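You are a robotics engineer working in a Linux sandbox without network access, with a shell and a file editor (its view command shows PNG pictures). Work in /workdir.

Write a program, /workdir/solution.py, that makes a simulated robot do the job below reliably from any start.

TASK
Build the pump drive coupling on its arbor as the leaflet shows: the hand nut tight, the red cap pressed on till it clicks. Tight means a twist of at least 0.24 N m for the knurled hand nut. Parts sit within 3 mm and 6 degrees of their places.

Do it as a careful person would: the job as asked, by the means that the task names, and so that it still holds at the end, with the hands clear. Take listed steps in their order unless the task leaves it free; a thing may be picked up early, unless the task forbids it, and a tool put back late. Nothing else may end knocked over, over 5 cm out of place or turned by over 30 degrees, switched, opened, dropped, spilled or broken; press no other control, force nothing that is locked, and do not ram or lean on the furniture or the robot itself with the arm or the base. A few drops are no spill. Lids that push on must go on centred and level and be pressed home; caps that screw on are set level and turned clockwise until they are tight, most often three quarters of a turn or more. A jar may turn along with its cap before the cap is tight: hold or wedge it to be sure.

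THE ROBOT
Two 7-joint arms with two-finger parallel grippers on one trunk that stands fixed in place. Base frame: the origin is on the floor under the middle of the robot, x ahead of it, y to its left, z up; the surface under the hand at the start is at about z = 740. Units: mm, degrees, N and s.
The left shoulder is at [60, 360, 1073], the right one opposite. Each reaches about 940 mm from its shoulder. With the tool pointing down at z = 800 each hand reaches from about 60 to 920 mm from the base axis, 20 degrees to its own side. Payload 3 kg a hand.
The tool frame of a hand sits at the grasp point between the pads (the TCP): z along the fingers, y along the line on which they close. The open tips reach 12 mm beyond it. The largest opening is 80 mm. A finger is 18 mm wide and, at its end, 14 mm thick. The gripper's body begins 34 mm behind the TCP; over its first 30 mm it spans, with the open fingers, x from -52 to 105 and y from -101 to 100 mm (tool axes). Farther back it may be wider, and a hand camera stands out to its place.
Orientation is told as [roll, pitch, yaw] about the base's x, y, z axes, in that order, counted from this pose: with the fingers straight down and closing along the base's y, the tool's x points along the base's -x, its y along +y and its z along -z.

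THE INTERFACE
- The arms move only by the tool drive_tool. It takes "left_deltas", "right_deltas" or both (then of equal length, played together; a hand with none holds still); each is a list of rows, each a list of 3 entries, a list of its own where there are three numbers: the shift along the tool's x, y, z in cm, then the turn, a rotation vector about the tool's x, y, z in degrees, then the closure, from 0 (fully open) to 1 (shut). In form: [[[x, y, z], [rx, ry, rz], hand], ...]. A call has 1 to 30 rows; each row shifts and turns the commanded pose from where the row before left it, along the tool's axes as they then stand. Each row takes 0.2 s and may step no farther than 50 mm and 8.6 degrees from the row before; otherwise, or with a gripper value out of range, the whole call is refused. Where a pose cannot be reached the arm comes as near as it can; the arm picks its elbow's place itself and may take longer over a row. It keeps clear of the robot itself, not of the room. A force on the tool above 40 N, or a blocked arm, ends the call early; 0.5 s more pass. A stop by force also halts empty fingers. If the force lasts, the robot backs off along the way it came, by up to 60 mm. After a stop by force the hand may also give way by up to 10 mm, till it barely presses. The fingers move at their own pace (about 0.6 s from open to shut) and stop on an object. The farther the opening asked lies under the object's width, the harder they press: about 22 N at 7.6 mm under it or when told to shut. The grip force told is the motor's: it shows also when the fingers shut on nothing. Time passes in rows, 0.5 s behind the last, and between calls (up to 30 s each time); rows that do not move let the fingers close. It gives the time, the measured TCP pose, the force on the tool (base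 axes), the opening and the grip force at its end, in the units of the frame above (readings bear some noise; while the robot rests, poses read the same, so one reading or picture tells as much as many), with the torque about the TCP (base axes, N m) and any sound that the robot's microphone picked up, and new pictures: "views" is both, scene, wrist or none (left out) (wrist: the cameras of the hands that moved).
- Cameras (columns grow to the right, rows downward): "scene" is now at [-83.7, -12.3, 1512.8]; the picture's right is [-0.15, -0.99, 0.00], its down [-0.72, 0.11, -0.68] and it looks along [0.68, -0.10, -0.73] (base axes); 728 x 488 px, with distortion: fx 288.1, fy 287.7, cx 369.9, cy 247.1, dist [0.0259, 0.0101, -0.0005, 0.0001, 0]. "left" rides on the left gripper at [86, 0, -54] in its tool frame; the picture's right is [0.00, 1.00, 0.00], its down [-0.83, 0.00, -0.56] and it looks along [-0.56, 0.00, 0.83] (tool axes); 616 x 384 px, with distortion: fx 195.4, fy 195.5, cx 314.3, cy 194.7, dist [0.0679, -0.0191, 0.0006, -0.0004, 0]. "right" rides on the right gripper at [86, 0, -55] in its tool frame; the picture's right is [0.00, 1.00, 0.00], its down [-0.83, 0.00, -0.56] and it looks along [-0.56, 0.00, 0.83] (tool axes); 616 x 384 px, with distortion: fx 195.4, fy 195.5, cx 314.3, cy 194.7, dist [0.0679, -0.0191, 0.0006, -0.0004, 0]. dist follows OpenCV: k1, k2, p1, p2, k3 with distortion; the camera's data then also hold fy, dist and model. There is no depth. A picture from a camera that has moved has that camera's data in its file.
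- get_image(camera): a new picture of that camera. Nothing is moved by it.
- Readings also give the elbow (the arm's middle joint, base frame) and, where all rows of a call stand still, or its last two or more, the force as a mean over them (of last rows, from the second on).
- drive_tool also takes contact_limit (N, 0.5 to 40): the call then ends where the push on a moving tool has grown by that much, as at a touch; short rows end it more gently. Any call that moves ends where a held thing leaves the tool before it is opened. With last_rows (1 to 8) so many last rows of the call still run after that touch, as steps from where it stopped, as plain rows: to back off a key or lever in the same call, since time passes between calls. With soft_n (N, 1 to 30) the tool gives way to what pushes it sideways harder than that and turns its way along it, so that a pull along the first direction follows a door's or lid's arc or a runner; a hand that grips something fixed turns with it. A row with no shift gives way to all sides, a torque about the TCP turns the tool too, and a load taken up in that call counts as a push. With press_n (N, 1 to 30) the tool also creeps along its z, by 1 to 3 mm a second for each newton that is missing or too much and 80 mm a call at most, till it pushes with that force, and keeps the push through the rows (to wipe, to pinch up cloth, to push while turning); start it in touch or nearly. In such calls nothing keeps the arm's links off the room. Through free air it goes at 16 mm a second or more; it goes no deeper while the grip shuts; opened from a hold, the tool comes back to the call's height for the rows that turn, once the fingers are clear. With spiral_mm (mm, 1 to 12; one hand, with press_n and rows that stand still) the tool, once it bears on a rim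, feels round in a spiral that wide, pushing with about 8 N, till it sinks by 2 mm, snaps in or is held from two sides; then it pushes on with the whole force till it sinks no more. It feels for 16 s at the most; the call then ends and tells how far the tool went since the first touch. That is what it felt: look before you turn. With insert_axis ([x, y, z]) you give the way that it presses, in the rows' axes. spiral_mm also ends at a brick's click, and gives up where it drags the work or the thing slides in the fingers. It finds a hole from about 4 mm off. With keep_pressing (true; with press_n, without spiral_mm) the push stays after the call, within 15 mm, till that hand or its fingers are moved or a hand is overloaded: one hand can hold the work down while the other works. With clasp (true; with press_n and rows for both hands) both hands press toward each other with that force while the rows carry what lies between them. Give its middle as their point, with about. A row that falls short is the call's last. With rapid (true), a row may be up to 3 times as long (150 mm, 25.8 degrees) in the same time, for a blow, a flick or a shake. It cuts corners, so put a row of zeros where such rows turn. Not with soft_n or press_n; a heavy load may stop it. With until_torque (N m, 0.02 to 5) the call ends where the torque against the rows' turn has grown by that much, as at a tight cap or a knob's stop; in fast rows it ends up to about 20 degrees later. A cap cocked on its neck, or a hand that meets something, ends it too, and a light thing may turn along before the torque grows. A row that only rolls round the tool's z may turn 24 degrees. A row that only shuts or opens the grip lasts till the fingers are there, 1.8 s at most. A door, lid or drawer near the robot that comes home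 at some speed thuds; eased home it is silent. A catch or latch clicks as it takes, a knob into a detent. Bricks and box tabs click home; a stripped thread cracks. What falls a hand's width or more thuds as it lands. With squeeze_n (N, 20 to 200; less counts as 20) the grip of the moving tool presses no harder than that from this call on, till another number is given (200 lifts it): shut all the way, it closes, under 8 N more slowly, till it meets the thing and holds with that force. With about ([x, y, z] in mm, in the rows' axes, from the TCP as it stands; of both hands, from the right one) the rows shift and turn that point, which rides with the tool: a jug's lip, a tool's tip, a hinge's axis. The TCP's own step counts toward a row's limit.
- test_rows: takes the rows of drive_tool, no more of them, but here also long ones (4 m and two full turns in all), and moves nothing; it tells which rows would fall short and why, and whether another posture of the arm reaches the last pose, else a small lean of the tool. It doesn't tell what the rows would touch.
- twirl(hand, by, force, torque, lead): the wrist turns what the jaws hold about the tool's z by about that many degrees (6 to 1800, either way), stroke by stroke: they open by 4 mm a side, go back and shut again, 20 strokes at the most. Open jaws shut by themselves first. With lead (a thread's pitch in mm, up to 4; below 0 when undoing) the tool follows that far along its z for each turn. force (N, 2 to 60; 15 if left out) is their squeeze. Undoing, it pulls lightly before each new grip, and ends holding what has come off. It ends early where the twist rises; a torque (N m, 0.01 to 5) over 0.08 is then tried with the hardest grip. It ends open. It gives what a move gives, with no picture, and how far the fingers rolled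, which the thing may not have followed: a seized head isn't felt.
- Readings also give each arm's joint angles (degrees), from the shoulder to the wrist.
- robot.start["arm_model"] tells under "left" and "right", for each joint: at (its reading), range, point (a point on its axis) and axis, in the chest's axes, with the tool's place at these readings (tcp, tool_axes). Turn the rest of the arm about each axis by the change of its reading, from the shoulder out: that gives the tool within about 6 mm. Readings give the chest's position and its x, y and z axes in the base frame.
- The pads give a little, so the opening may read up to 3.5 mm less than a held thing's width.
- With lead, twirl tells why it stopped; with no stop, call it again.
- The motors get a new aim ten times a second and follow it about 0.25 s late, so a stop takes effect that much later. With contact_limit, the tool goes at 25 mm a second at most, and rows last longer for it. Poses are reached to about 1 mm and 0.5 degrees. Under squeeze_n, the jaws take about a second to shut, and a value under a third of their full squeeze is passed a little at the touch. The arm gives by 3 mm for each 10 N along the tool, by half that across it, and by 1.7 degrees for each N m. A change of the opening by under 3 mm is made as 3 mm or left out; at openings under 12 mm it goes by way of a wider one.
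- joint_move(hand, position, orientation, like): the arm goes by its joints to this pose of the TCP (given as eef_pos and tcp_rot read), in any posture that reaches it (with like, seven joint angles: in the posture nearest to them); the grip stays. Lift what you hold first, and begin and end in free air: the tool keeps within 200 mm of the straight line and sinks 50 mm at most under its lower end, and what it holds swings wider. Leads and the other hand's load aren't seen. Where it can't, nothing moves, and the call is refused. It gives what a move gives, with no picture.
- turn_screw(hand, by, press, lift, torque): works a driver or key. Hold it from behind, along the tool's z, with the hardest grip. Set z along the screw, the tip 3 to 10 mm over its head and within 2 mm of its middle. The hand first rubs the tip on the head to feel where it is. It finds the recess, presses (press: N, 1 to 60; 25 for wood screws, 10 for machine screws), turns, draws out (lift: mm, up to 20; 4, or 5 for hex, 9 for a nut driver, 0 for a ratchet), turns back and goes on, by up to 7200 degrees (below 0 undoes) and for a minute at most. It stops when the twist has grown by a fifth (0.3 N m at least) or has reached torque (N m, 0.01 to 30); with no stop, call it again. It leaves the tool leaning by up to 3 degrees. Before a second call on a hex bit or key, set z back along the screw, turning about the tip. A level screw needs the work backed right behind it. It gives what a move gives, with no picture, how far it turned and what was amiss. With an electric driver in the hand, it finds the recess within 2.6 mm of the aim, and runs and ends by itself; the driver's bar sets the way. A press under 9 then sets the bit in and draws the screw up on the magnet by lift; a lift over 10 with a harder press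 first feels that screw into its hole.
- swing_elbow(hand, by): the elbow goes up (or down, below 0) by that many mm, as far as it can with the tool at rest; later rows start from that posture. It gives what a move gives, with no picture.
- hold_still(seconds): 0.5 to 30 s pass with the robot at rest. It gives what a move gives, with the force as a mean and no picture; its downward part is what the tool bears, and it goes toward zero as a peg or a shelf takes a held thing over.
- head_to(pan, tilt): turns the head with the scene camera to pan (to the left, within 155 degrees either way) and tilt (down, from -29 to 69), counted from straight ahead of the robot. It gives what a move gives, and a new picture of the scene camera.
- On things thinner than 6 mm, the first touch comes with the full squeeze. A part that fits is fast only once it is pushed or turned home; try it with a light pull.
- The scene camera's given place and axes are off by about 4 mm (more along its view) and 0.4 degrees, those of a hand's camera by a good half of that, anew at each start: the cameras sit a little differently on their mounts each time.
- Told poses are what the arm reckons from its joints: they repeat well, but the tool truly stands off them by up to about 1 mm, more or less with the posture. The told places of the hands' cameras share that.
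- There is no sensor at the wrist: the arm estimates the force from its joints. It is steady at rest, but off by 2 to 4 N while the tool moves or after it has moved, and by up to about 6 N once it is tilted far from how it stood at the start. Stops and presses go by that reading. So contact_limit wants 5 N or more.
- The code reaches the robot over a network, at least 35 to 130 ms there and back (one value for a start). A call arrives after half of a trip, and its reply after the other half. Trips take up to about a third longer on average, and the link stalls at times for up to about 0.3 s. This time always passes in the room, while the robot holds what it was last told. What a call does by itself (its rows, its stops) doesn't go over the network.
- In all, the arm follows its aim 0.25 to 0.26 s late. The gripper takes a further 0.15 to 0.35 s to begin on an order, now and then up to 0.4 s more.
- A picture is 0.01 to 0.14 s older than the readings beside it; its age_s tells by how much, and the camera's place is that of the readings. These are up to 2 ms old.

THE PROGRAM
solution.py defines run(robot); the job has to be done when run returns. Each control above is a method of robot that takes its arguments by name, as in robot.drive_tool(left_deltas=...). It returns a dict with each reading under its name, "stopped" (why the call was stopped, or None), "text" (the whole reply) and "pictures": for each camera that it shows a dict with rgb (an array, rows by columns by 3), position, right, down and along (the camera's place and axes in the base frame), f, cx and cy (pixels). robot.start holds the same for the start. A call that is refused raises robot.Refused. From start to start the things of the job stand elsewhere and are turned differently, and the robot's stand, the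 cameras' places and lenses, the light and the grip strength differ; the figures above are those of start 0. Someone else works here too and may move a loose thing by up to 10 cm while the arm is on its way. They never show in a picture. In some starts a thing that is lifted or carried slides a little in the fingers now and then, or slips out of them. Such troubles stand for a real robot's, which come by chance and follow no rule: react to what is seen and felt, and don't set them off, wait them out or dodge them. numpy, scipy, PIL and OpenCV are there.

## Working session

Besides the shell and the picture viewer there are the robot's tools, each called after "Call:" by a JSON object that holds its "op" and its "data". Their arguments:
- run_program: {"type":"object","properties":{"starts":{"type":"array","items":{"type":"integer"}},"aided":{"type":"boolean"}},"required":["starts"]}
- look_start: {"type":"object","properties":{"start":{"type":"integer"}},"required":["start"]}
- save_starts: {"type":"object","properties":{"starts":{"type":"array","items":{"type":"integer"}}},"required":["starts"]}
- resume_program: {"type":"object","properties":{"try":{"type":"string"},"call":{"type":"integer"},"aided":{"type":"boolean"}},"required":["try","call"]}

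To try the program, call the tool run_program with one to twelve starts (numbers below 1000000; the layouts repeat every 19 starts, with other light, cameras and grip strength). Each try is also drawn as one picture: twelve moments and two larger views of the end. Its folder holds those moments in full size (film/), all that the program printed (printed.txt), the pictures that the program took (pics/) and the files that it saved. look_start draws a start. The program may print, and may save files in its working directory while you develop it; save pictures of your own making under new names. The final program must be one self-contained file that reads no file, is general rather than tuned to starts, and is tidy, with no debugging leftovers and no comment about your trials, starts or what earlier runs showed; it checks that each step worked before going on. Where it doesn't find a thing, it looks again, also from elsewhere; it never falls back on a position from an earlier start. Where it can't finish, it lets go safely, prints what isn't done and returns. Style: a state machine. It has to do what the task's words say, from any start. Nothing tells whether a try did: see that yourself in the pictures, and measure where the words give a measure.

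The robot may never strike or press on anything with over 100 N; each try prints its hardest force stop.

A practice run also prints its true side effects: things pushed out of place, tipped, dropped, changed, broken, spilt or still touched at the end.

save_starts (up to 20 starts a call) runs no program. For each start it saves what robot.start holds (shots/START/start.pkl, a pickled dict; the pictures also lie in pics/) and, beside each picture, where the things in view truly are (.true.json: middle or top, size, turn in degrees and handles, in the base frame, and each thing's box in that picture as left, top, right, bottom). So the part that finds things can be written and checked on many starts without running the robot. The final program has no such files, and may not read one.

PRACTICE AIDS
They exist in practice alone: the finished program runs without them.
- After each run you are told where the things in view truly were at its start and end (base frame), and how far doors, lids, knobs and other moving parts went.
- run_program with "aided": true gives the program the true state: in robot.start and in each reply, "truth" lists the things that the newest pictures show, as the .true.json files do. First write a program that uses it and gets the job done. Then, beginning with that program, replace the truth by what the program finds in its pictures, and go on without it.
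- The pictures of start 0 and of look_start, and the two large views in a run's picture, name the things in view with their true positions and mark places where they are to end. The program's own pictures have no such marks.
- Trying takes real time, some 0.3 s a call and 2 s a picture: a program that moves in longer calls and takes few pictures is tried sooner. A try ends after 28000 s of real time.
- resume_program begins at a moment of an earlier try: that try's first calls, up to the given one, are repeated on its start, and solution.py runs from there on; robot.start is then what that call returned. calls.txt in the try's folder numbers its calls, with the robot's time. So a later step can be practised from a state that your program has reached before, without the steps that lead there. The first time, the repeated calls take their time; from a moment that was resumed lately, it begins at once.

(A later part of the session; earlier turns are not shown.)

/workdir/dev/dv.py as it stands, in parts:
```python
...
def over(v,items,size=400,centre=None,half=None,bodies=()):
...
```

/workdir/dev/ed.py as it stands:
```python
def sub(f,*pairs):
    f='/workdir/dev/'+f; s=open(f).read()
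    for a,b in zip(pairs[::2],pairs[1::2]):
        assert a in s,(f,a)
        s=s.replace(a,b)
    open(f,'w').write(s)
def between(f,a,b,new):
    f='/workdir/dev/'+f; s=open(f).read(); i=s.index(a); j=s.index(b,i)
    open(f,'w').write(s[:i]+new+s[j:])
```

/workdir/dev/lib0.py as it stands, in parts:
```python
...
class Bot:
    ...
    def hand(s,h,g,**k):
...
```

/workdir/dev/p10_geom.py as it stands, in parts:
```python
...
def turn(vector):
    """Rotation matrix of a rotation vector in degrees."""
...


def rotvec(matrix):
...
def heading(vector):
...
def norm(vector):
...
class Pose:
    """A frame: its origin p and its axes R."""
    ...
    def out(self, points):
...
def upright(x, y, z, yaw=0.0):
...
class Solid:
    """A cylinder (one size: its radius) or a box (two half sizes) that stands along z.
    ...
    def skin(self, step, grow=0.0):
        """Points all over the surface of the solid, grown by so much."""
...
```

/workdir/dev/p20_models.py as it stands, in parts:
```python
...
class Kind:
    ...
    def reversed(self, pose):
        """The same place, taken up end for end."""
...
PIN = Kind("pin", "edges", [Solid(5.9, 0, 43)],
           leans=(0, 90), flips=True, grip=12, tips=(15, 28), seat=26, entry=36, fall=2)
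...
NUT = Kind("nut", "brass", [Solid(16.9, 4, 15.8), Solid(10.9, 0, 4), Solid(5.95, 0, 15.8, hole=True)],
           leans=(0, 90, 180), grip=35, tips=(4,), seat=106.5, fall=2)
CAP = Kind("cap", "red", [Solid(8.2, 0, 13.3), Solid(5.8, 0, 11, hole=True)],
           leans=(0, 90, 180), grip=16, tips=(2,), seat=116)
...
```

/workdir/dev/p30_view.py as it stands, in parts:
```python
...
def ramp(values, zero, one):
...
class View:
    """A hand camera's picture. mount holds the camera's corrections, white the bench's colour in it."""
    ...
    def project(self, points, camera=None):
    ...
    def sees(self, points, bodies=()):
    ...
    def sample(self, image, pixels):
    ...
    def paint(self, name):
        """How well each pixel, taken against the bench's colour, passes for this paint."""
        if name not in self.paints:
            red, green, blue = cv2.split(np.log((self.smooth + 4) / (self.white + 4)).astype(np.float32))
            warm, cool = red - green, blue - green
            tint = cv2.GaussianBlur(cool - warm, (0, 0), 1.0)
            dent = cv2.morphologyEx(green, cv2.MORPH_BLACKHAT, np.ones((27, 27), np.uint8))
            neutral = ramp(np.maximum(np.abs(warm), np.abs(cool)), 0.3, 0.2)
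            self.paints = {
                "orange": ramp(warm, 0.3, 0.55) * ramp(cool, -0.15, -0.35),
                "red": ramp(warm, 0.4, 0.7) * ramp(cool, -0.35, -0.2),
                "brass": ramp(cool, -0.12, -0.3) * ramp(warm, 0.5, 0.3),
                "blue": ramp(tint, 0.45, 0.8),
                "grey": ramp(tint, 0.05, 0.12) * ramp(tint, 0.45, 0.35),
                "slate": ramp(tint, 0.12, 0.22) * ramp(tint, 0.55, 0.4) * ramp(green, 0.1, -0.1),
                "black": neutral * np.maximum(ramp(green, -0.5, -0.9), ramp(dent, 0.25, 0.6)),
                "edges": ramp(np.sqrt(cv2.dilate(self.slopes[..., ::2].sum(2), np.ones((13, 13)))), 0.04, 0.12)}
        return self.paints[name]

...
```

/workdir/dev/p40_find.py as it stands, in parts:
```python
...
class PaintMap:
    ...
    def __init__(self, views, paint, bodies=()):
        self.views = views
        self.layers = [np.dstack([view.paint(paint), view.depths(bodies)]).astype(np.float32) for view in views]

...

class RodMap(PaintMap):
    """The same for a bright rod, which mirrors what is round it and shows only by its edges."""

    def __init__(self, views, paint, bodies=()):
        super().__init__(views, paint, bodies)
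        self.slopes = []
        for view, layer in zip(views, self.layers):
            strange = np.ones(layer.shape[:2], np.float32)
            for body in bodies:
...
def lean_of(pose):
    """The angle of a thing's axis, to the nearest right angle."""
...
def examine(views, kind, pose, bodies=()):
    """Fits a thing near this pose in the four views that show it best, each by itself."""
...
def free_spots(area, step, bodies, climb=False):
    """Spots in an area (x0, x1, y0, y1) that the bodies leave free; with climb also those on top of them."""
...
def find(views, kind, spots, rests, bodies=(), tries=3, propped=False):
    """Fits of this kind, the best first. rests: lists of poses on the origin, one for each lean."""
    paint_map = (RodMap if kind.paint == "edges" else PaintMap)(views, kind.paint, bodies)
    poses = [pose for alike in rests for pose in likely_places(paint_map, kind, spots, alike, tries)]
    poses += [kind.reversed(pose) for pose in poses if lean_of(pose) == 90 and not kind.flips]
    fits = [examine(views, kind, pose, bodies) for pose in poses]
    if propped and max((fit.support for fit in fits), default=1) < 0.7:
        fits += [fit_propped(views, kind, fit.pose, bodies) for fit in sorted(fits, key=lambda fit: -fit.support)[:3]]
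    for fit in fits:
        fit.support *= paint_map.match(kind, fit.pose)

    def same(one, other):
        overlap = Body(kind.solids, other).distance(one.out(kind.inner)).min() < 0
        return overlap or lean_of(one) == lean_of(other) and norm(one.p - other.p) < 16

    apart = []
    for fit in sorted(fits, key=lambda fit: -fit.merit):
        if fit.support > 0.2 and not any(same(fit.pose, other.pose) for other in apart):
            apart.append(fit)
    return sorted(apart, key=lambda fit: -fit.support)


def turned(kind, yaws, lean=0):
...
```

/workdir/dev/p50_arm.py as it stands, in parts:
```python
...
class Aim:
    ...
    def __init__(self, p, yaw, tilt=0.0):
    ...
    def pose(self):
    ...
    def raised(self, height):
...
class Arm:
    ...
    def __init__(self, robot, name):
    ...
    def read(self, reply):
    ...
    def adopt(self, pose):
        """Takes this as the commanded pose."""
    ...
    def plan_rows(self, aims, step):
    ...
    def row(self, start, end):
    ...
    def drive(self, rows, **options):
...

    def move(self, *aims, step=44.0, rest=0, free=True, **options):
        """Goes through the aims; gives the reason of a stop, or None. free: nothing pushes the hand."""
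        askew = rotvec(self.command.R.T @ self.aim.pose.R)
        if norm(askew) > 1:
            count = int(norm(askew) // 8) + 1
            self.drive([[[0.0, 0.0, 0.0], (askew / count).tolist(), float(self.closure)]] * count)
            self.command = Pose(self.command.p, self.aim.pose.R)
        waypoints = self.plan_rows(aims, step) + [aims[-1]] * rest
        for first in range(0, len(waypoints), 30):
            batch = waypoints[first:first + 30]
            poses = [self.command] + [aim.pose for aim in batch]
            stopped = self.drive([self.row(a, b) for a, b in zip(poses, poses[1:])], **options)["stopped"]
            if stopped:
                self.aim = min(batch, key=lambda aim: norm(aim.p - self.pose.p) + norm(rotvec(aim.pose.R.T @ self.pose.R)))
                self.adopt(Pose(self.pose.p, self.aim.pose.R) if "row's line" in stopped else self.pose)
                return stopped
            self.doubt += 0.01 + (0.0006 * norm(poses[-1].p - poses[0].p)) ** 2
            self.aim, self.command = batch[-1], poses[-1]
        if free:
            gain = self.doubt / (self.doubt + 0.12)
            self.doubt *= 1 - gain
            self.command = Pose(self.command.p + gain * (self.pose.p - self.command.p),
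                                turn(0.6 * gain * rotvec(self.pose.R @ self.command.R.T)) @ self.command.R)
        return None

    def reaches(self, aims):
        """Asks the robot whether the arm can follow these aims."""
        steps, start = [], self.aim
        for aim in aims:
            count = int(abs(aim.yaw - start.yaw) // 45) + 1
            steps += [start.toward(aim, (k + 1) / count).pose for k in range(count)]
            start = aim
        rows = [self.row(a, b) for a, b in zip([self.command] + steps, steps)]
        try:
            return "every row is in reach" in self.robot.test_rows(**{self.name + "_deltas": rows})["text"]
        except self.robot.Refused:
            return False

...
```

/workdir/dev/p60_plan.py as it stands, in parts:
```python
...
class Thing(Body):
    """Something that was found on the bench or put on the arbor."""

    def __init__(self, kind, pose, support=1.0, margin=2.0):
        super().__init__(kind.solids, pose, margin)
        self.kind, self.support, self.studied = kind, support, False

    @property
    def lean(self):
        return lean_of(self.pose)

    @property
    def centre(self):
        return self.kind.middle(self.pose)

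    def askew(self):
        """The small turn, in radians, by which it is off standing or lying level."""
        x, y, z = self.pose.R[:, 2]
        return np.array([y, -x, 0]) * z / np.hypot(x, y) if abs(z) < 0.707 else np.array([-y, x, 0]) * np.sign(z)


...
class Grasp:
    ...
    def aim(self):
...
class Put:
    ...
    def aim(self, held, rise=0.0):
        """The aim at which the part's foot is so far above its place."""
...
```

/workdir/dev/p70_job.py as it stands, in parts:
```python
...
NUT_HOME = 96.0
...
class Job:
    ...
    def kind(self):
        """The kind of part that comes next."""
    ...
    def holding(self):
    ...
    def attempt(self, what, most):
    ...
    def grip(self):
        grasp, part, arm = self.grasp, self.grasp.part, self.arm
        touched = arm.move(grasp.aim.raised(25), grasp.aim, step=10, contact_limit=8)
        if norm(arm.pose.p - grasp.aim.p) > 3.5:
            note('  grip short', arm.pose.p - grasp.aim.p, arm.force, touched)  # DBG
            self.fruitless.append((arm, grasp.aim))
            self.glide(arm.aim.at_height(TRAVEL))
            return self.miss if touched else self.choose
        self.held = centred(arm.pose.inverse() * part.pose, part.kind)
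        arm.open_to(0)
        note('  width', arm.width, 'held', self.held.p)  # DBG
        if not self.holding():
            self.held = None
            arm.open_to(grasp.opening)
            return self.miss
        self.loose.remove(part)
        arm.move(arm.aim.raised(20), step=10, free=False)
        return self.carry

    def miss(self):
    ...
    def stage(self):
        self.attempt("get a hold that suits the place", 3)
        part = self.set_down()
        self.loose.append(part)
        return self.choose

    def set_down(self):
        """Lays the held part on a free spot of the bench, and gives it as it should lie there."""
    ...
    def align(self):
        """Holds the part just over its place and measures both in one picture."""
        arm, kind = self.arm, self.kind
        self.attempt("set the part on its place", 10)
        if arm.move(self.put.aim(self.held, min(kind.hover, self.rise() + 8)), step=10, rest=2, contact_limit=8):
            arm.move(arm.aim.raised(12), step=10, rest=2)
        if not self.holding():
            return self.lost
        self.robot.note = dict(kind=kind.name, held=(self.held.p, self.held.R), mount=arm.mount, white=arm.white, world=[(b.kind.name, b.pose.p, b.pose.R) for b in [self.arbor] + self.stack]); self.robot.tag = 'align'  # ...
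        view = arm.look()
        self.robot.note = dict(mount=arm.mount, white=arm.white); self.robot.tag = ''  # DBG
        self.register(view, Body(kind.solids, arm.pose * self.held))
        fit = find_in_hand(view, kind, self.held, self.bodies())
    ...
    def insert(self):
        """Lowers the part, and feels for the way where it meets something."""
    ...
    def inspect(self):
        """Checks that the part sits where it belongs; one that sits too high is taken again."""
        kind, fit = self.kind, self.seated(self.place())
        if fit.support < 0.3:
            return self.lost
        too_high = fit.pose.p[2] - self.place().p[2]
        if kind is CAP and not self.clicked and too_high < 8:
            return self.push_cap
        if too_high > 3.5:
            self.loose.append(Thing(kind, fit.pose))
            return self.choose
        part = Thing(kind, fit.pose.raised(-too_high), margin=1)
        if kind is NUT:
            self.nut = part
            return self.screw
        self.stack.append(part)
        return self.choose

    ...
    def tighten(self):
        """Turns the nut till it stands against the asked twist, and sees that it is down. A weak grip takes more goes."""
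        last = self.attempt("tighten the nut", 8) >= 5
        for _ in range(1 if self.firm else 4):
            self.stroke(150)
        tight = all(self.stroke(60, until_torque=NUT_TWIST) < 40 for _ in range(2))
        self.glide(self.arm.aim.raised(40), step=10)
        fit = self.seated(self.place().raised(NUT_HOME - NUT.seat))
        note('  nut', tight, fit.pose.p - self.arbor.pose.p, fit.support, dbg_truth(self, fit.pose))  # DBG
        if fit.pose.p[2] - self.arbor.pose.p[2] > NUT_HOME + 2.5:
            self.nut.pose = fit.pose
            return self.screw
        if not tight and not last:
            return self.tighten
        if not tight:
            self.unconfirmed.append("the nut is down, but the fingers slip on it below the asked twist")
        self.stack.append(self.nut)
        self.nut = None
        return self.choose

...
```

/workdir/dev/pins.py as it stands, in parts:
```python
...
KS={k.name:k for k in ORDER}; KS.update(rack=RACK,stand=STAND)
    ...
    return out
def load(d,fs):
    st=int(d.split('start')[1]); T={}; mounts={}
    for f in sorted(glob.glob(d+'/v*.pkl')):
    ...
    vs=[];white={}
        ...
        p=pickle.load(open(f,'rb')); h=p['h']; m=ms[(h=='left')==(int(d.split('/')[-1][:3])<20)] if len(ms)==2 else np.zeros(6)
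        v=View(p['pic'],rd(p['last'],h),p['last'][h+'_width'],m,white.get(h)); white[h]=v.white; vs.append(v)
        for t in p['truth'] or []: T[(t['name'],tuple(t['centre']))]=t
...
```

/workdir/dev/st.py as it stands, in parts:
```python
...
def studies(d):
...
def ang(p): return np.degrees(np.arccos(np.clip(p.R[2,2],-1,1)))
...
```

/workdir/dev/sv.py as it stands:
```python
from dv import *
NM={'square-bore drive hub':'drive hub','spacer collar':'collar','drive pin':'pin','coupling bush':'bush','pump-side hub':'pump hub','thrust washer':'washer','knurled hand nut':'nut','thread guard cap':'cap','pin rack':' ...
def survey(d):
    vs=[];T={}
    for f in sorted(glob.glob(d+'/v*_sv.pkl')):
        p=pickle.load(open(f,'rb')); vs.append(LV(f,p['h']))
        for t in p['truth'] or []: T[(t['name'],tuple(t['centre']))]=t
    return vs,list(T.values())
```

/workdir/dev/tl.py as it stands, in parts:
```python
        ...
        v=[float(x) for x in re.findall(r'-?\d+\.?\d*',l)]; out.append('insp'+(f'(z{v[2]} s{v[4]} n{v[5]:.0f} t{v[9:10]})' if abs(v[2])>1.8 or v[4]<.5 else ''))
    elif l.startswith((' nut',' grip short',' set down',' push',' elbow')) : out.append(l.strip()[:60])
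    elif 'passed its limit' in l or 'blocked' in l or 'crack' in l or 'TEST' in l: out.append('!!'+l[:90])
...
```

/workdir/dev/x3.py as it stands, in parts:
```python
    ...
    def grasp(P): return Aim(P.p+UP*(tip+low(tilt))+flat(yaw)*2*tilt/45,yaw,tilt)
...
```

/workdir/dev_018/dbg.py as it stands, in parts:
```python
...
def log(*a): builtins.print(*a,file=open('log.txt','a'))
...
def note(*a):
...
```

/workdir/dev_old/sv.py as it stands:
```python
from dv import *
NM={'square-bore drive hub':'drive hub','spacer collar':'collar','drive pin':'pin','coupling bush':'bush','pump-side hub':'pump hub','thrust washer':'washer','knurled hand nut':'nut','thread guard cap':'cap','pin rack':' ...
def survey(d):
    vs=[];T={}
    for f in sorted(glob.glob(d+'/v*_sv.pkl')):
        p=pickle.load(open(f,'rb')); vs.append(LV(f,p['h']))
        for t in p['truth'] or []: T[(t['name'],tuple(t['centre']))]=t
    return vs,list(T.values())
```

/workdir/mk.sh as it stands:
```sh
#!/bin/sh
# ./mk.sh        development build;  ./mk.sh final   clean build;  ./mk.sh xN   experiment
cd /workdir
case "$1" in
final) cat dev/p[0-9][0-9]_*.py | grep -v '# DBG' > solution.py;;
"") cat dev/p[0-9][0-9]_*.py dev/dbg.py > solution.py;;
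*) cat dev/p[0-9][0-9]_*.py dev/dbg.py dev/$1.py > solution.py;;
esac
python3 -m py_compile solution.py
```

Call:
{"op": "resume_program", "data": {"try": "029_start17", "call": 312}}

```text
start 17: the program ran to its end; ended at 661 s after 9 calls; force stops 2, the hardest at 40 N; side effects: none; picture: runs/030_start17/film.png
truly, at the start (base frame, mm): drive pin middle [638.0, 253.0, 762.0], turned 82.0 degrees; coupling bush middle [685.0, -204.0, 757.0], turned -152.0 degrees; drive pin middle [720.0, -44.0, 762.0], turned 178.0 degrees; coupling bush middle [777.0, -193.0, 757.0], turned -64.0 degrees; drive pin middle [763.0, 58.0, 762.0], turned 113.0 degrees; coupling bush middle [456.0, 131.0, 757.0], turned 170.0 degrees; drive pin middle [752.0, 125.0, 762.0], turned 115.0 degrees; coupling bush middle [764.0, -353.0, 757.0], turned 166.0 degrees; square-bore drive hub middle [377.0, 244.0, 753.0], turned 165.0 degrees; spacer collar middle [798.0, 336.0, 745.0], turned -65.0 degrees; pump-side hub middle [617.0, -72.0, 756.0], turned 11.0 degrees; thrust washer middle [536.0, -204.0, 754.0], turned -123.0 degrees; knurled hand nut middle [834.0, -306.0, 748.0], turned -22.0 degrees; thread guard cap middle [767.0, 181.0, 747.0], turned -9.0 degrees; washer stand middle [536.0, -204.0, 746.0], turned -123.0 degrees; pin rack middle [725.0, 340.0, 750.0], turned -90.0 degrees
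truly, at the end (base frame, mm): drive pin middle [662.0, 60.0, 788.0], turned 80.0 degrees; coupling bush middle [661.0, 112.0, 793.0], turned 67.0 degrees; drive pin middle [609.0, 111.0, 788.0], turned 168.0 degrees; coupling bush middle [610.0, 58.0, 793.0], turned 12.0 degrees; drive pin middle [609.0, 59.0, 788.0], turned 113.0 degrees; coupling bush middle [662.0, 60.0, 793.0], turned -180.0 degrees; drive pin middle [661.0, 112.0, 788.0], turned -86.0 degrees; coupling bush middle [608.0, 111.0, 793.0], turned -135.0 degrees; square-bore drive hub middle [635.0, 85.0, 777.0], turned 91.0 degrees; spacer collar middle [635.0, 85.0, 795.0], turned -166.0 degrees; pump-side hub middle [635.0, 85.0, 816.0], turned 1.0 degrees; thrust washer middle [635.0, 85.0, 834.0], turned -87.0 degrees; knurled hand nut middle [641.0, -401.0, 748.0], turned -50.0 degrees; thread guard cap middle [767.0, 181.0, 747.0], turned -9.0 degrees; washer stand middle [536.0, -204.0, 746.0], turned -123.0 degrees
['arm_model', 'chest axes', 'chest position', 'head pan, tilt', 'left_eef_pos', 'left_elbow', 'left_finger_force', 'left_ft_force', 'left_ft_torque', 'left_joint angles', 'left_tcp_rot', 'left_width', 'pictures', "right joints allow a turn about the tool's z of", 'right_eef_pos', 'right_elbow', 'right_finger_force', 'right_ft_force', 'right_ft_torque', 'right_joint angles', 'right_tcp_rot', 'right_width', 'stopped', 'stopped in row 11 (right hand)', 'stops so far', 'text', 'time_s']
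[ 611.1 -431.8 1102.3] [[-0.97 -0.25  0.07]
 [-0.22  0.94  0.25]
 [-0.13  0.22 -0.97]] 14.657417099699444 -7.576276189746708 [12.79 -0.19 -1.68] [-18.   -0.5   6.2 115.2  16.4  65.2 -32.5] [-1.1  1.7  0.8]
[ 611.1 -431.8 1102.1] None
[ 609.8 -432.3 1110.5] None
[ 608.7 -433.6 1122.4] stopped in row 1 (right hand): the force on the tool passed its limit at 40 N (the readings are from after the stop); the commanded pose is now the measured one
[136.6  -0.6   1. ] None ['stops so far: 2, the hardest at 40 N']
[137.4  -0.5  -0.2] None ['stops so far: 2, the hardest at 40 N']
[137.4  -0.5   0. ] None ['stops so far: 2, the hardest at 40 N']
[-21.4  -1.8  -1.2] None
[-182.1   -1.7   -2.3] None
[-341.3   -2.5   -3. ] None
```

```bash
cd /workdir; tail -8 runs/029_start17/calls.txt; tail -14 runs/029_start17/log.txt | cut -c1-200; ls runs/029_start17/film; cat runs/029_start17/printed.txt
```

```text
305 635.5 s get_image
306 637.5 s drive_tool
307 638.7 s drive_tool
308 639.7 s drive_tool
309 641.6 s drive_tool
310 643.9 s drive_tool
311 646.5 s drive_tool
312 649.6 s drive_tool
  inspect [ 0.08 -0.1  -0.08] 0.0 0.79 39 err [ 0.7 -0.4 -0.5] tilt 0
STATE choose nut 628.2
  grasp right [ 832.49 -305.89  756.  ] 50.0 0 o 57 tip 4 0 0 0 cost 6.23 q3 28.6
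STATE approach nut 628.2
   pic 303
   nb nut [2.83 0.14 0.01] 0.89 57
   pic 305
  close [-0.46 -0.04  0.02] 0.0 0.68 105 err [ 0.9  0.2 -0.1] tilt 0
STATE grip nut 635.4
  width 35.0 held [-0.13  0.   16.48]
STATE carry nut 639.7
   DROP at [599.7, 370.4, 1280.3] [786.2, -214.7, 929.4]
   [311] heard: thud
   [312] stopped in row 11 (right hand): F passed its limit at 40 N (the readings are from after the stop); the commanded pose is now the measured one
00_0s.png
01_26s.png
02_57s.png
03_100s.png
04_132s.png
05_168s.png
06_212s.png
07_269s.png
08_337s.png
09_419s.png
10_526s.png
11_650s.png
The hand could not be taken clear.
Not done: nut, cap (row 1 steps farther than a row can; nothing moved).
```

View /workdir/runs/029_start17/film.png

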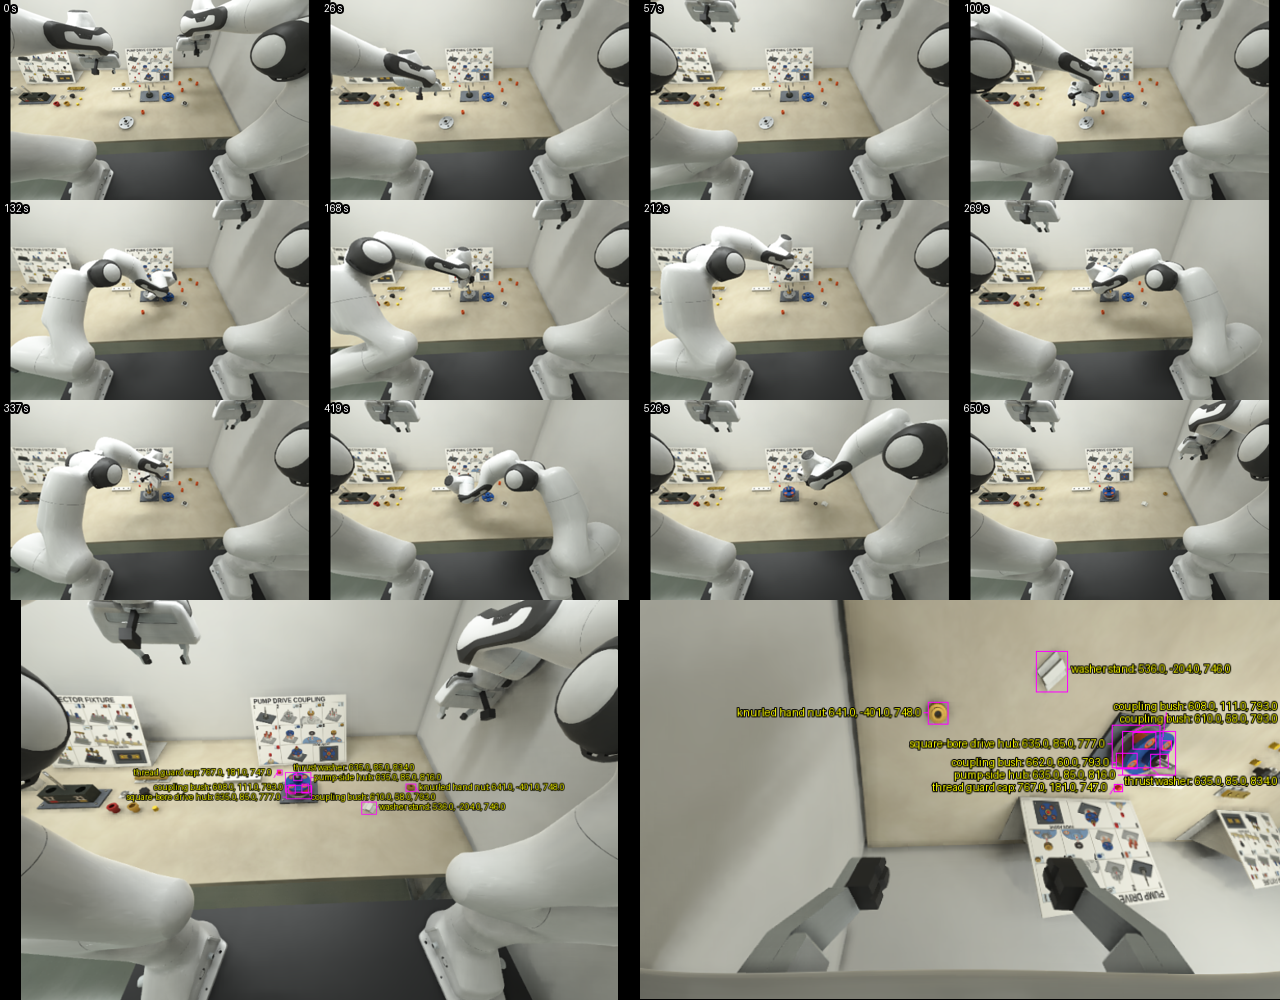

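```bash
cd /workdir/dev; cat > c1.py <<'E'
from st import *
rows=[]
for d in ('../runs/029_start3','../runs/029_start10','../runs/029_start12'):
    for name,fs in studies(d):
        if name!='cap': continue
        vs,A,B,loose=load(d,fs); t=[b.t for b in B+loose if getattr(b,'kind',0) is CAP][0]
        print(d,fs[0][-14:],t)
        if not 60<t['tilt']<120: continue
        ims=[over(v,[],200,v.project(np.array(t['centre'])),22) for v in vs]
        rows.append(np.hstack(ims+[np.zeros((200,200,3),np.uint8)]*(4-len(ims))))
cv2.imwrite('/tmp/a.png',np.vstack(rows)[...,::-1])
E
python3 c1.py
```

```text
../runs/029_start3 /v567_l_st.pkl {'name': 'thread guard cap', 'centre': [544.0, 222.0, 748.0], 'size': [16.0, 17.0, 14.0], 'yaw': 160.0, 'tilt': 91, 'foot_top_z': [737.0, 759.0]}
../runs/029_start10 /v502_l_st.pkl {'name': 'thread guard cap', 'centre': [522.0, 191.0, 747.0], 'size': [16.0, 17.0, 14.0], 'yaw': 153.0, 'tilt': 180, 'foot_top_z': [740.0, 754.0]}
../runs/029_start10 /v528_r_st.pkl {'name': 'thread guard cap', 'centre': [403.0, 2.0, 748.0], 'size': [16.0, 17.0, 14.0], 'yaw': -139.0, 'tilt': 91, 'foot_top_z': [737.0, 759.0]}
../runs/029_start12 /v563_l_st.pkl {'name': 'thread guard cap', 'centre': [599.0, 125.0, 747.0], 'size': [16.0, 17.0, 14.0], 'yaw': 149.0, 'tilt': 180, 'foot_top_z': [740.0, 754.0]}
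../runs/029_start12 /v591_r_st.pkl {'name': 'thread guard cap', 'centre': [401.0, -1.0, 748.0], 'size': [16.0, 17.0, 14.0], 'yaw': 44.0, 'tilt': 91, 'foot_top_z': [737.0, 759.0]}
../runs/029_start12 /v660_r_st.pkl {'name': 'thread guard cap', 'centre': [398.0, -2.0, 748.0], 'size': [16.0, 17.0, 14.0], 'yaw': 47.0, 'tilt': 91, 'foot_top_z': [737.0, 759.0]}
```

View /tmp/a.png

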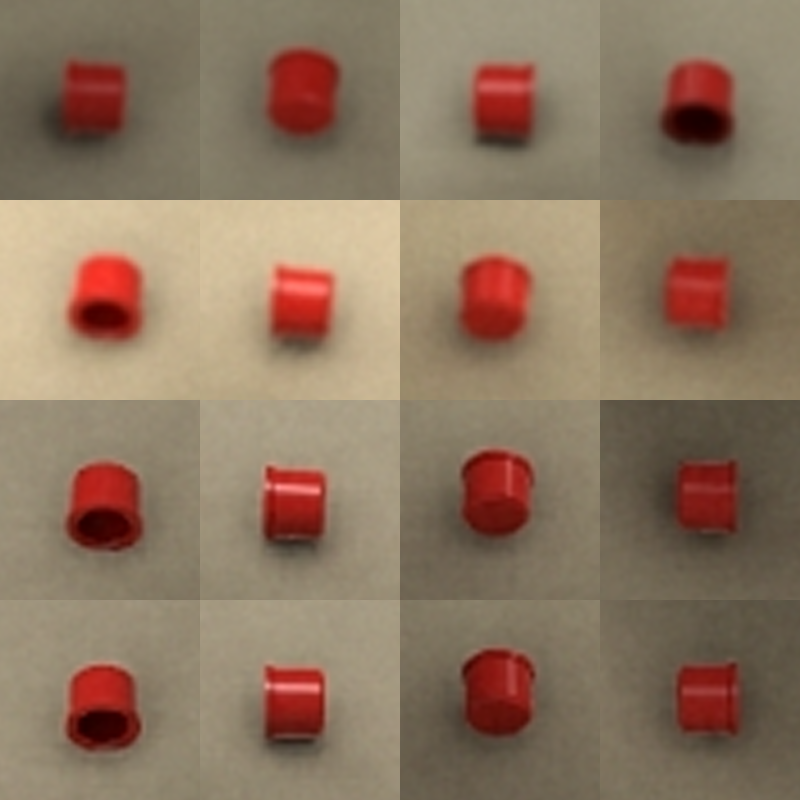

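```bash
cd /workdir/dev; cat > c2.py <<'E'
from st import *
def ratio(v,c):
    px=v.project(c+Solid(6.5,-6.5,6.5).skin(2)); red=v.sample(v.smooth,px)[v.sample(v.paint('red'),px)>0.8,0]
    return (round(norm(v.eye-c)),round(float(np.percentile(red,3)/np.percentile(red,75)),2)) if len(red)>20 else None
for d in ('../runs/029_start3','../runs/029_start10','../runs/029_start12'):
    for name,fs in studies(d):
        if name!='cap': continue
        vs,A,B,loose=load(d,fs); t=[b.t for b in B+loose if getattr(b,'kind',0) is CAP][0]
        print(d,t['tilt'],[ratio(v,np.array(t['centre'])) for v in vs])
for d in sorted(glob.glob('../runs/027*')):
    L=open(d+'/log.txt').read().split('STATE approach cap')[1].split('STATE')[0]
    fs=[glob.glob(d+'/v%03d_*'%int(n))[0] for n in re.findall(r'pic (\d+)',L)]
    vs,A,B,loose=load(d,fs); t=[b.t for b in B+loose if getattr(b,'kind',0) is CAP][0]
    print(d,t['tilt'],[ratio(v,np.array(t['centre'])) for v in vs])
E
python3 c2.py
```

```text
../runs/029_start3 91 [(214, 0.65), (214, 0.72), (215, 0.53), (215, 0.18)]
../runs/029_start10 180 [(213, 0.47), (214, 0.63), (212, 0.55), (211, 0.46)]
../runs/029_start10 91 [(211, 0.34), (219, 0.58), (219, 0.63), (211, 0.79)]
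../runs/029_start12 180 [(217, 0.49), (217, 0.54), (216, 0.57), (216, 0.48)]
../runs/029_start12 91 [(212, 0.3), (217, 0.53), (219, 0.56), (215, 0.71)]
../runs/029_start12 91 [(218, 0.25), (217, 0.54), (215, 0.58), (216, 0.74)]
../runs/027_start11 0 [(251, 0.69), (126, 0.66)]
../runs/027_start13 0 [(282, 0.87), (148, 0.86)]
../runs/027_start14 0 [(252, 0.83), (129, 0.68)]
../runs/027_start15 0 [(272, 0.84), (142, 0.83)]
../runs/027_start17 0 [(255, 0.74), (133, 0.76)]
../runs/027_start18 0 [(254, 0.77), (132, 0.75)]
../runs/027_start5 0 [(251, 0.74), (126, 0.74)]
../runs/027_start7 0 [(250, 0.65), (128, 0.68)]
../runs/027_start8 0 [(252, 0.72), (128, 0.75)]
../runs/027_start9 0 [(251, 0.77), (128, 0.71)]
```

```bash
cd /workdir/dev; python3 - <<'E'
s=open('c2.py').read()
a=s.index('def ratio'); b=s.index('for d in')
s=s[:a]+'''def ratio(v,c):
    red=np.log(v.smooth[...,0]+10); dent=cv2.morphologyEx(red,cv2.MORPH_BLACKHAT,np.ones((11,11),np.uint8))*cv2.erode(v.paint('red'),np.ones((5,5)))
    px=v.project(c+Solid(6.5,-6.5,6.5).skin(2)); 
    return (round(norm(v.eye-c)),round(float(v.sample(dent,px).max()),2))
'''+s[b:]
open('c2.py','w').write(s)
E
python3 c2.py
```

```text
../runs/029_start3 91 [(214, 0.04), (214, 0.03), (215, 0.14), (215, 1.11)]
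../runs/029_start10 180 [(213, 0.89), (214, 0.4), (212, 0.68), (211, 0.89)]
../runs/029_start10 91 [(211, 0.08), (219, 0.12), (219, 0.06), (211, 0.02)]
../runs/029_start12 180 [(217, 0.77), (217, 0.46), (216, 0.64), (216, 0.86)]
../runs/029_start12 91 [(212, 0.88), (217, 0.14), (219, 0.06), (215, 0.02)]
../runs/029_start12 91 [(218, 1.05), (217, 0.17), (215, 0.03), (216, 0.02)]
../runs/027_start11 0 [(251, 0.03), (126, 0.03)]
../runs/027_start13 0 [(282, 0.0), (148, 0.07)]
../runs/027_start14 0 [(252, 0.0), (129, 0.1)]
../runs/027_start15 0 [(272, 0.0), (142, 0.02)]
../runs/027_start17 0 [(255, 0.07), (133, 0.16)]
../runs/027_start18 0 [(254, 0.01), (132, 0.06)]
../runs/027_start5 0 [(251, 0.05), (126, 0.1)]
../runs/027_start7 0 [(250, 0.0), (128, 0.07)]
../runs/027_start8 0 [(252, 0.0), (128, 0.06)]
../runs/027_start9 0 [(251, 0.0), (128, 0.13)]
```

```bash
cd /workdir/dev; python3 - <<'E'
from ed import *
sub('pins.py',"p['last'][h+'_width'],m,white.get(h))","p['last'][h+'_width'],m,white.get(h,first_white(d,h)))",
"def load(d,fs):","""def first_white(d,h):
    p=pickle.load(open(sorted(glob.glob(d+'/v*_%s_*.pkl'%h[0]))[0],'rb')); return View(p['pic'],rd(p['last'],h),80).white
def load(d,fs):""")
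E
python3 c2.py | head -6; python3 - <<'E'
import sys; sys.path.insert(0,'/workdir/dev')
from st import *
d='../runs/029_start10'; vs,A,B,loose=load(d,[f for n,f in studies(d) if n=='cap'][1]); v=vs[0]; c=v.project(np.array([403,2,748.])).round().astype(int)
np.set_printoptions(linewidth=250)
print(v.white); print(v.smooth[c[1]-10:c[1]+11,c[0],:].astype(int).T); print(v.paint('red')[c[1]-10:c[1]+11,c[0]])
E
```

```text
../runs/029_start3 91 [(214, 0.04), (214, 0.03), (215, 0.14), (215, 1.11)]
../runs/029_start10 180 [(213, 0.89), (214, 0.39), (212, 0.67), (211, 0.89)]
../runs/029_start10 91 [(211, 0.06), (219, 0.12), (219, 0.06), (211, 0.02)]
../runs/029_start12 180 [(217, 0.77), (217, 0.45), (216, 0.64), (216, 0.86)]
../runs/029_start12 91 [(212, 0.88), (217, 0.14), (219, 0.06), (215, 0.02)]
../runs/029_start12 91 [(218, 1.05), (217, 0.17), (215, 0.03), (216, 0.02)]
[207.77 188.01 151.75]
[[158 152 141 128 107  87  79  77  80 100 145 197 232 245 247 249 251 248 240 231 229]
 [131 109  75  47  23   7   3   2   1   7  26  46  56  55  52  52  54  54  58  79 119]
 [103  87  59  36  17   3   0   0   0   3  18  37  46  44  40  40  41  41  44  61  97]]
[0.   0.   0.34 1.   1.   0.71 0.4  1.   1.   0.48 1.   1.   1.   1.   1.   1.   1.   1.   1.   1.   0.46]
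```

```bash
cd /workdir/dev; python3 - <<'E'
from ed import *
sub('p30_view.py','''                "brass": ramp(cool''','''                "dark red": ramp(pit, 0.2, 0.4) * cv2.erode(ramp(warm, 0.4, 0.7), np.ones((5, 5))),
                "brass": ramp(cool''',
'''            dent = cv2.morphologyEx(green, cv2.MORPH_BLACKHAT, np.ones((27, 27), np.uint8))
''','''            dent = cv2.morphologyEx(green, cv2.MORPH_BLACKHAT, np.ones((27, 27), np.uint8))
            pit = cv2.morphologyEx(red, cv2.MORPH_BLACKHAT, np.ones((11, 11), np.uint8))
''')
sub('p40_find.py','''        self.views = views
''','''        self.views, self.bodies = views, bodies
''','''class RodMap(PaintMap):''','''class CapMap(PaintMap):
    """The same for the cap, whose dark mouth tells from close by which way round it is."""

    def match(self, kind, pose):
        middle, body, wrong = kind.middle(pose), pose.out(kind.solids[0].skin(2, -1.5)), 0
        for view in self.views:
            way = view.eye - middle
            if norm(way) < 240 and view.sees(middle[None], self.bodies)[0]:
                facing = -pose.R[:, 2] @ way / norm(way)
                dark = view.sample(view.paint("dark red"), view.project(body)).max() > 0.5
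                wrong += facing < 0.05 if dark else facing > 0.45
        return super().match(kind, pose) * 0.65 ** wrong


class RodMap(PaintMap):''',
'''(RodMap if kind.paint == "edges" else PaintMap)(views''','''{PIN: RodMap, CAP: CapMap}.get(kind, PaintMap)(views''')
between('p50_arm.py','    def move(self','    def reaches','''    def move(self, *aims, step=44.0, rest=0, free=True, **options):
        """Goes through the aims; gives the reason why it didn't get there, or None. free: nothing pushes the hand."""
        askew = rotvec(self.command.R.T @ self.aim.pose.R)
        if norm(askew) > 1:
            count = int(norm(askew) // 8) + 1
            self.drive([[[0.0, 0.0, 0.0], (askew / count).tolist(), float(self.closure)]] * count)
            self.command = Pose(self.command.p, self.aim.pose.R)
        waypoints = self.plan_rows(aims, step) + [aims[-1]] * rest
        for first in range(0, len(waypoints), 30):
            batch = waypoints[first:first + 30]
            poses = [self.command] + [aim.pose for aim in batch]
            stopped = self.drive([self.row(a, b) for a, b in zip(poses, poses[1:])], **options)["stopped"]
            if not stopped and self.distance(batch[-1]) > 9:
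                stopped = "the arm fell short"
                note('  SHORT', self.pose.p - batch[-1].p, self.distance(batch[-1]))  # DBG
            if stopped:
                self.aim = min(batch, key=self.distance)
                self.adopt(Pose(self.pose.p, self.aim.pose.R) if "row's line" in stopped else self.pose)
                return stopped
            self.doubt += 0.01 + (0.0006 * norm(poses[-1].p - poses[0].p)) ** 2
            self.aim, self.command = batch[-1], poses[-1]
        if free:
            self.doubt += self.distance(self.aim) > 4
            if self.distance(self.aim) > 4: note('  off', self.pose.p - self.aim.p, self.distance(self.aim))  # DBG
            gain = self.doubt / (self.doubt + 0.12)
            self.doubt *= 1 - gain
            self.command = Pose(self.command.p + gain * (self.pose.p - self.command.p),
                                turn(0.6 * gain * rotvec(self.pose.R @ self.command.R.T)) @ self.command.R)
        return None

    def distance(self, aim):
        """How far the hand is from an aim, in mm and degrees together."""
        return norm(aim.p - self.pose.p) + norm(rotvec(aim.pose.R.T @ self.pose.R))

''')
sub('p60_plan.py','self.kind, self.support, self.studied = kind, support, False','self.kind, self.support, self.studied, self.suspect = kind, support, False, False')
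sub('p70_job.py','''        touched = arm.move(grasp.aim.raised(25), grasp.aim, step=10, contact_limit=8)
''','''        stopped = arm.move(grasp.aim.raised(25), grasp.aim, step=10, contact_limit=8)
''','arm.force, touched)','arm.force, stopped)','return self.miss if touched else self.choose','return self.miss if "force" in (stopped or "") else self.choose',
'''        arm.move(arm.aim.raised(20), step=10, free=False)
        return self.carry
''','''        arm.move(arm.aim.raised(20), step=10, free=False)
        return self.stage if part.suspect else self.carry
''',
'''        self.attempt("get a hold that suits the place", 3)
        part = self.set_down()
        self.loose.append(part)
''','''        """Sets the part down, so that it can be looked at and taken anew."""
        if not self.holding():
            return self.lost
        self.attempt("get a hold that suits the place", 6)
        self.loose.append(self.set_down())
''',
'''        self.attempt("set the part on its place", 10)
''','''        if self.attempt("set the part on its place", 15) % 4 == 3:
            return self.stage
''',
'''        if fit.pose.p[2] - self.arbor.pose.p[2] > NUT_HOME + 2.5:
''','''        if fit.pose.p[2] - self.arbor.pose.p[2] > NUT.seat - 2:
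            self.nut = None
            self.loose.append(Thing(NUT, fit.pose, studied=True, suspect=True))
            return self.choose
        if fit.pose.p[2] - self.arbor.pose.p[2] > NUT_HOME + 2.5:
''','self.loose.append(Thing(kind, fit.pose))','self.loose.append(Thing(kind, fit.pose, studied=True))')
sub('p60_plan.py','def __init__(self, kind, pose, support=1.0, margin=2.0):','def __init__(self, kind, pose, support=1.0, margin=2.0, studied=False, suspect=False):',
'= kind, support, False, False','= kind, support, studied, suspect',
'''    """Something that was found on the bench or put on the arbor."""
''','''    """Something that was found on the bench or put on the arbor.

    studied: it needs no closer look; suspect: it did not go on as it was, so it has to be set down and looked at.
    """
''')
sub('tl.py',"' push',' elbow'","' push',' elbow',' SHORT',' off'")
E
cat > c3.py <<'E'
from st import *
for d in ('../runs/029_start3','../runs/029_start10','../runs/029_start12'):
    for name,fs in studies(d):
        if name not in('cap','nut'): continue
        vs,A,B,loose=load(d,fs); kind=KS[name]; t=[b.t for b in B+loose if getattr(b,'kind',0) is kind][0]; c=np.array(t['centre'])
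        B=[b for b in B+loose if getattr(b,'kind',0) is not kind]
        rests=[turned(kind,range(0,180,15) if lean==90 else [0],lean) for lean in kind.leans]
        r=find(vs,kind,free_spots((c[0]-27,c[0]+33,c[1]-32,c[1]+28),3,B,True),rests,B,4,True)
        pm=(CapMap if kind is CAP else PaintMap)(vs,kind.paint,B)
        alt=examine(vs,kind,kind.reversed(r[0].pose),B)
        print(d[8:],name,t['tilt'],t['yaw'],[(np.round(kind.middle(x.pose)-c,1).tolist(),round(ang(x.pose)),round(heading(x.pose.R[:,2])),round(x.support,2),x.count) for x in r[:2]],'rev',round(alt.support*pm.match(kind,alt.pose),2),alt.count,flush=True)
E
OMP_NUM_THREADS=1 python3 c3.py; grep -h -m2 "changed by" ../runs/027_start5/log.txt; grep -n "replace(" dbg.py | cut -c1-250
```

```text
029_start3 nut 159 98.0 [([1.2, 1.1, 0.6], 156, 23, np.float64(0.67), 444)] rev 0.76 287
029_start3 nut 90 136.0 [([-0.5, 0.0, -1.1], 90, 46, np.float64(0.84), 343)] rev 0.5 395
029_start3 nut 90 136.0 [([-0.1, -0.3, -1.1], 90, 46, np.float64(0.82), 352)] rev 0.45 376
029_start3 cap 91 160.0 [([0.1, -1.6, 0.2], 90, 72, np.float64(0.84), 160)] rev 0.38 161
029_start10 nut 0 36.0 [([-0.6, -2.3, -0.1], 0, 0, np.float64(0.8), 264)] rev 0.4 440
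029_start10 cap 180 153.0 [([0.4, 1.2, -0.3], 180, 0, np.float64(0.8), 196)] rev 0.15 124
029_start10 cap 91 -139.0 [([-0.8, -1.3, 0.2], 90, -48, np.float64(0.87), 160)] rev 0.38 154
029_start12 nut 180 -67.0 [([-1.6, 0.1, -0.1], 180, 0, np.float64(0.8), 322)] rev 0.75 196
029_start12 nut 90 138.0 [([0.9, 0.2, -1.1], 90, 46, np.float64(0.85), 381)] rev 0.56 394
029_start12 cap 180 149.0 [([0.5, -0.5, -0.3], 180, 0, np.float64(0.78), 196), ([12.8, -5.2, 1.2], 90, -29, np.float64(0.23), 154)] rev 0.15 124
029_start12 cap 91 44.0 [([-2.0, 0.8, -1.3], 0, 0, np.float64(0.48), 124)] rev 0.17 189
029_start12 cap 91 47.0 [([-2.0, 0.9, 0.2], 90, -45, np.float64(0.88), 141)] rev 0.37 144
   [50] stopped in row 10 (left hand): F changed by as much as was asked; ..
   [51] stopped in row 3 (left hand): F changed by as much as was asked; ..
17:                if 'every row is in reach' not in r['text']: log('   TEST',r['text'][:150].replace('would fall short',''))
22:                if extra: log(f'   [{s.n}]',' | '.join(extra)[:330].replace('the force on the tool','F').replace("the commanded pose now lies on the row's line, as far along as the tool got",'..'))
```

```bash
cd /workdir/dev; python3 - <<'E'
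from ed import *
sub('p40_find.py','''    poses += [kind.reversed(pose) for pose in poses if lean_of(pose) == 90 and not kind.flips]
''','''    yaws = range(36, 360, 36) if kind is CAP else [] if kind.flips else [180]
    poses += [upright(*kind.middle(pose), yaw) * Pose(pose.p - kind.middle(pose), pose.R)
              for pose in poses if lean_of(pose) == 90 for yaw in yaws]
''')
E
OMP_NUM_THREADS=1 python3 c3.py | grep cap; cd ..; ./mk.sh
```

```text
029_start3 cap 91 160.0 [([0.1, -1.6, 0.2], 90, 72, np.float64(0.84), 160)] rev 0.38 161
029_start10 cap 180 153.0 [([0.4, 1.2, -0.3], 180, 0, np.float64(0.8), 196), ([-5.0, -10.6, 1.2], 90, -115, np.float64(0.25), 166)] rev 0.15 124
029_start10 cap 91 -139.0 [([-0.8, -1.3, 0.2], 90, -48, np.float64(0.87), 160)] rev 0.38 154
029_start12 cap 180 149.0 [([0.5, -0.5, -0.3], 180, 0, np.float64(0.78), 196), ([12.8, -5.2, 1.2], 90, -29, np.float64(0.23), 154)] rev 0.15 124
029_start12 cap 91 44.0 [([-2.4, 0.3, 0.2], 90, -56, np.float64(0.72), 153)] rev 0.35 149
029_start12 cap 91 47.0 [([-2.0, 0.9, 0.2], 90, -45, np.float64(0.88), 141)] rev 0.37 144
```

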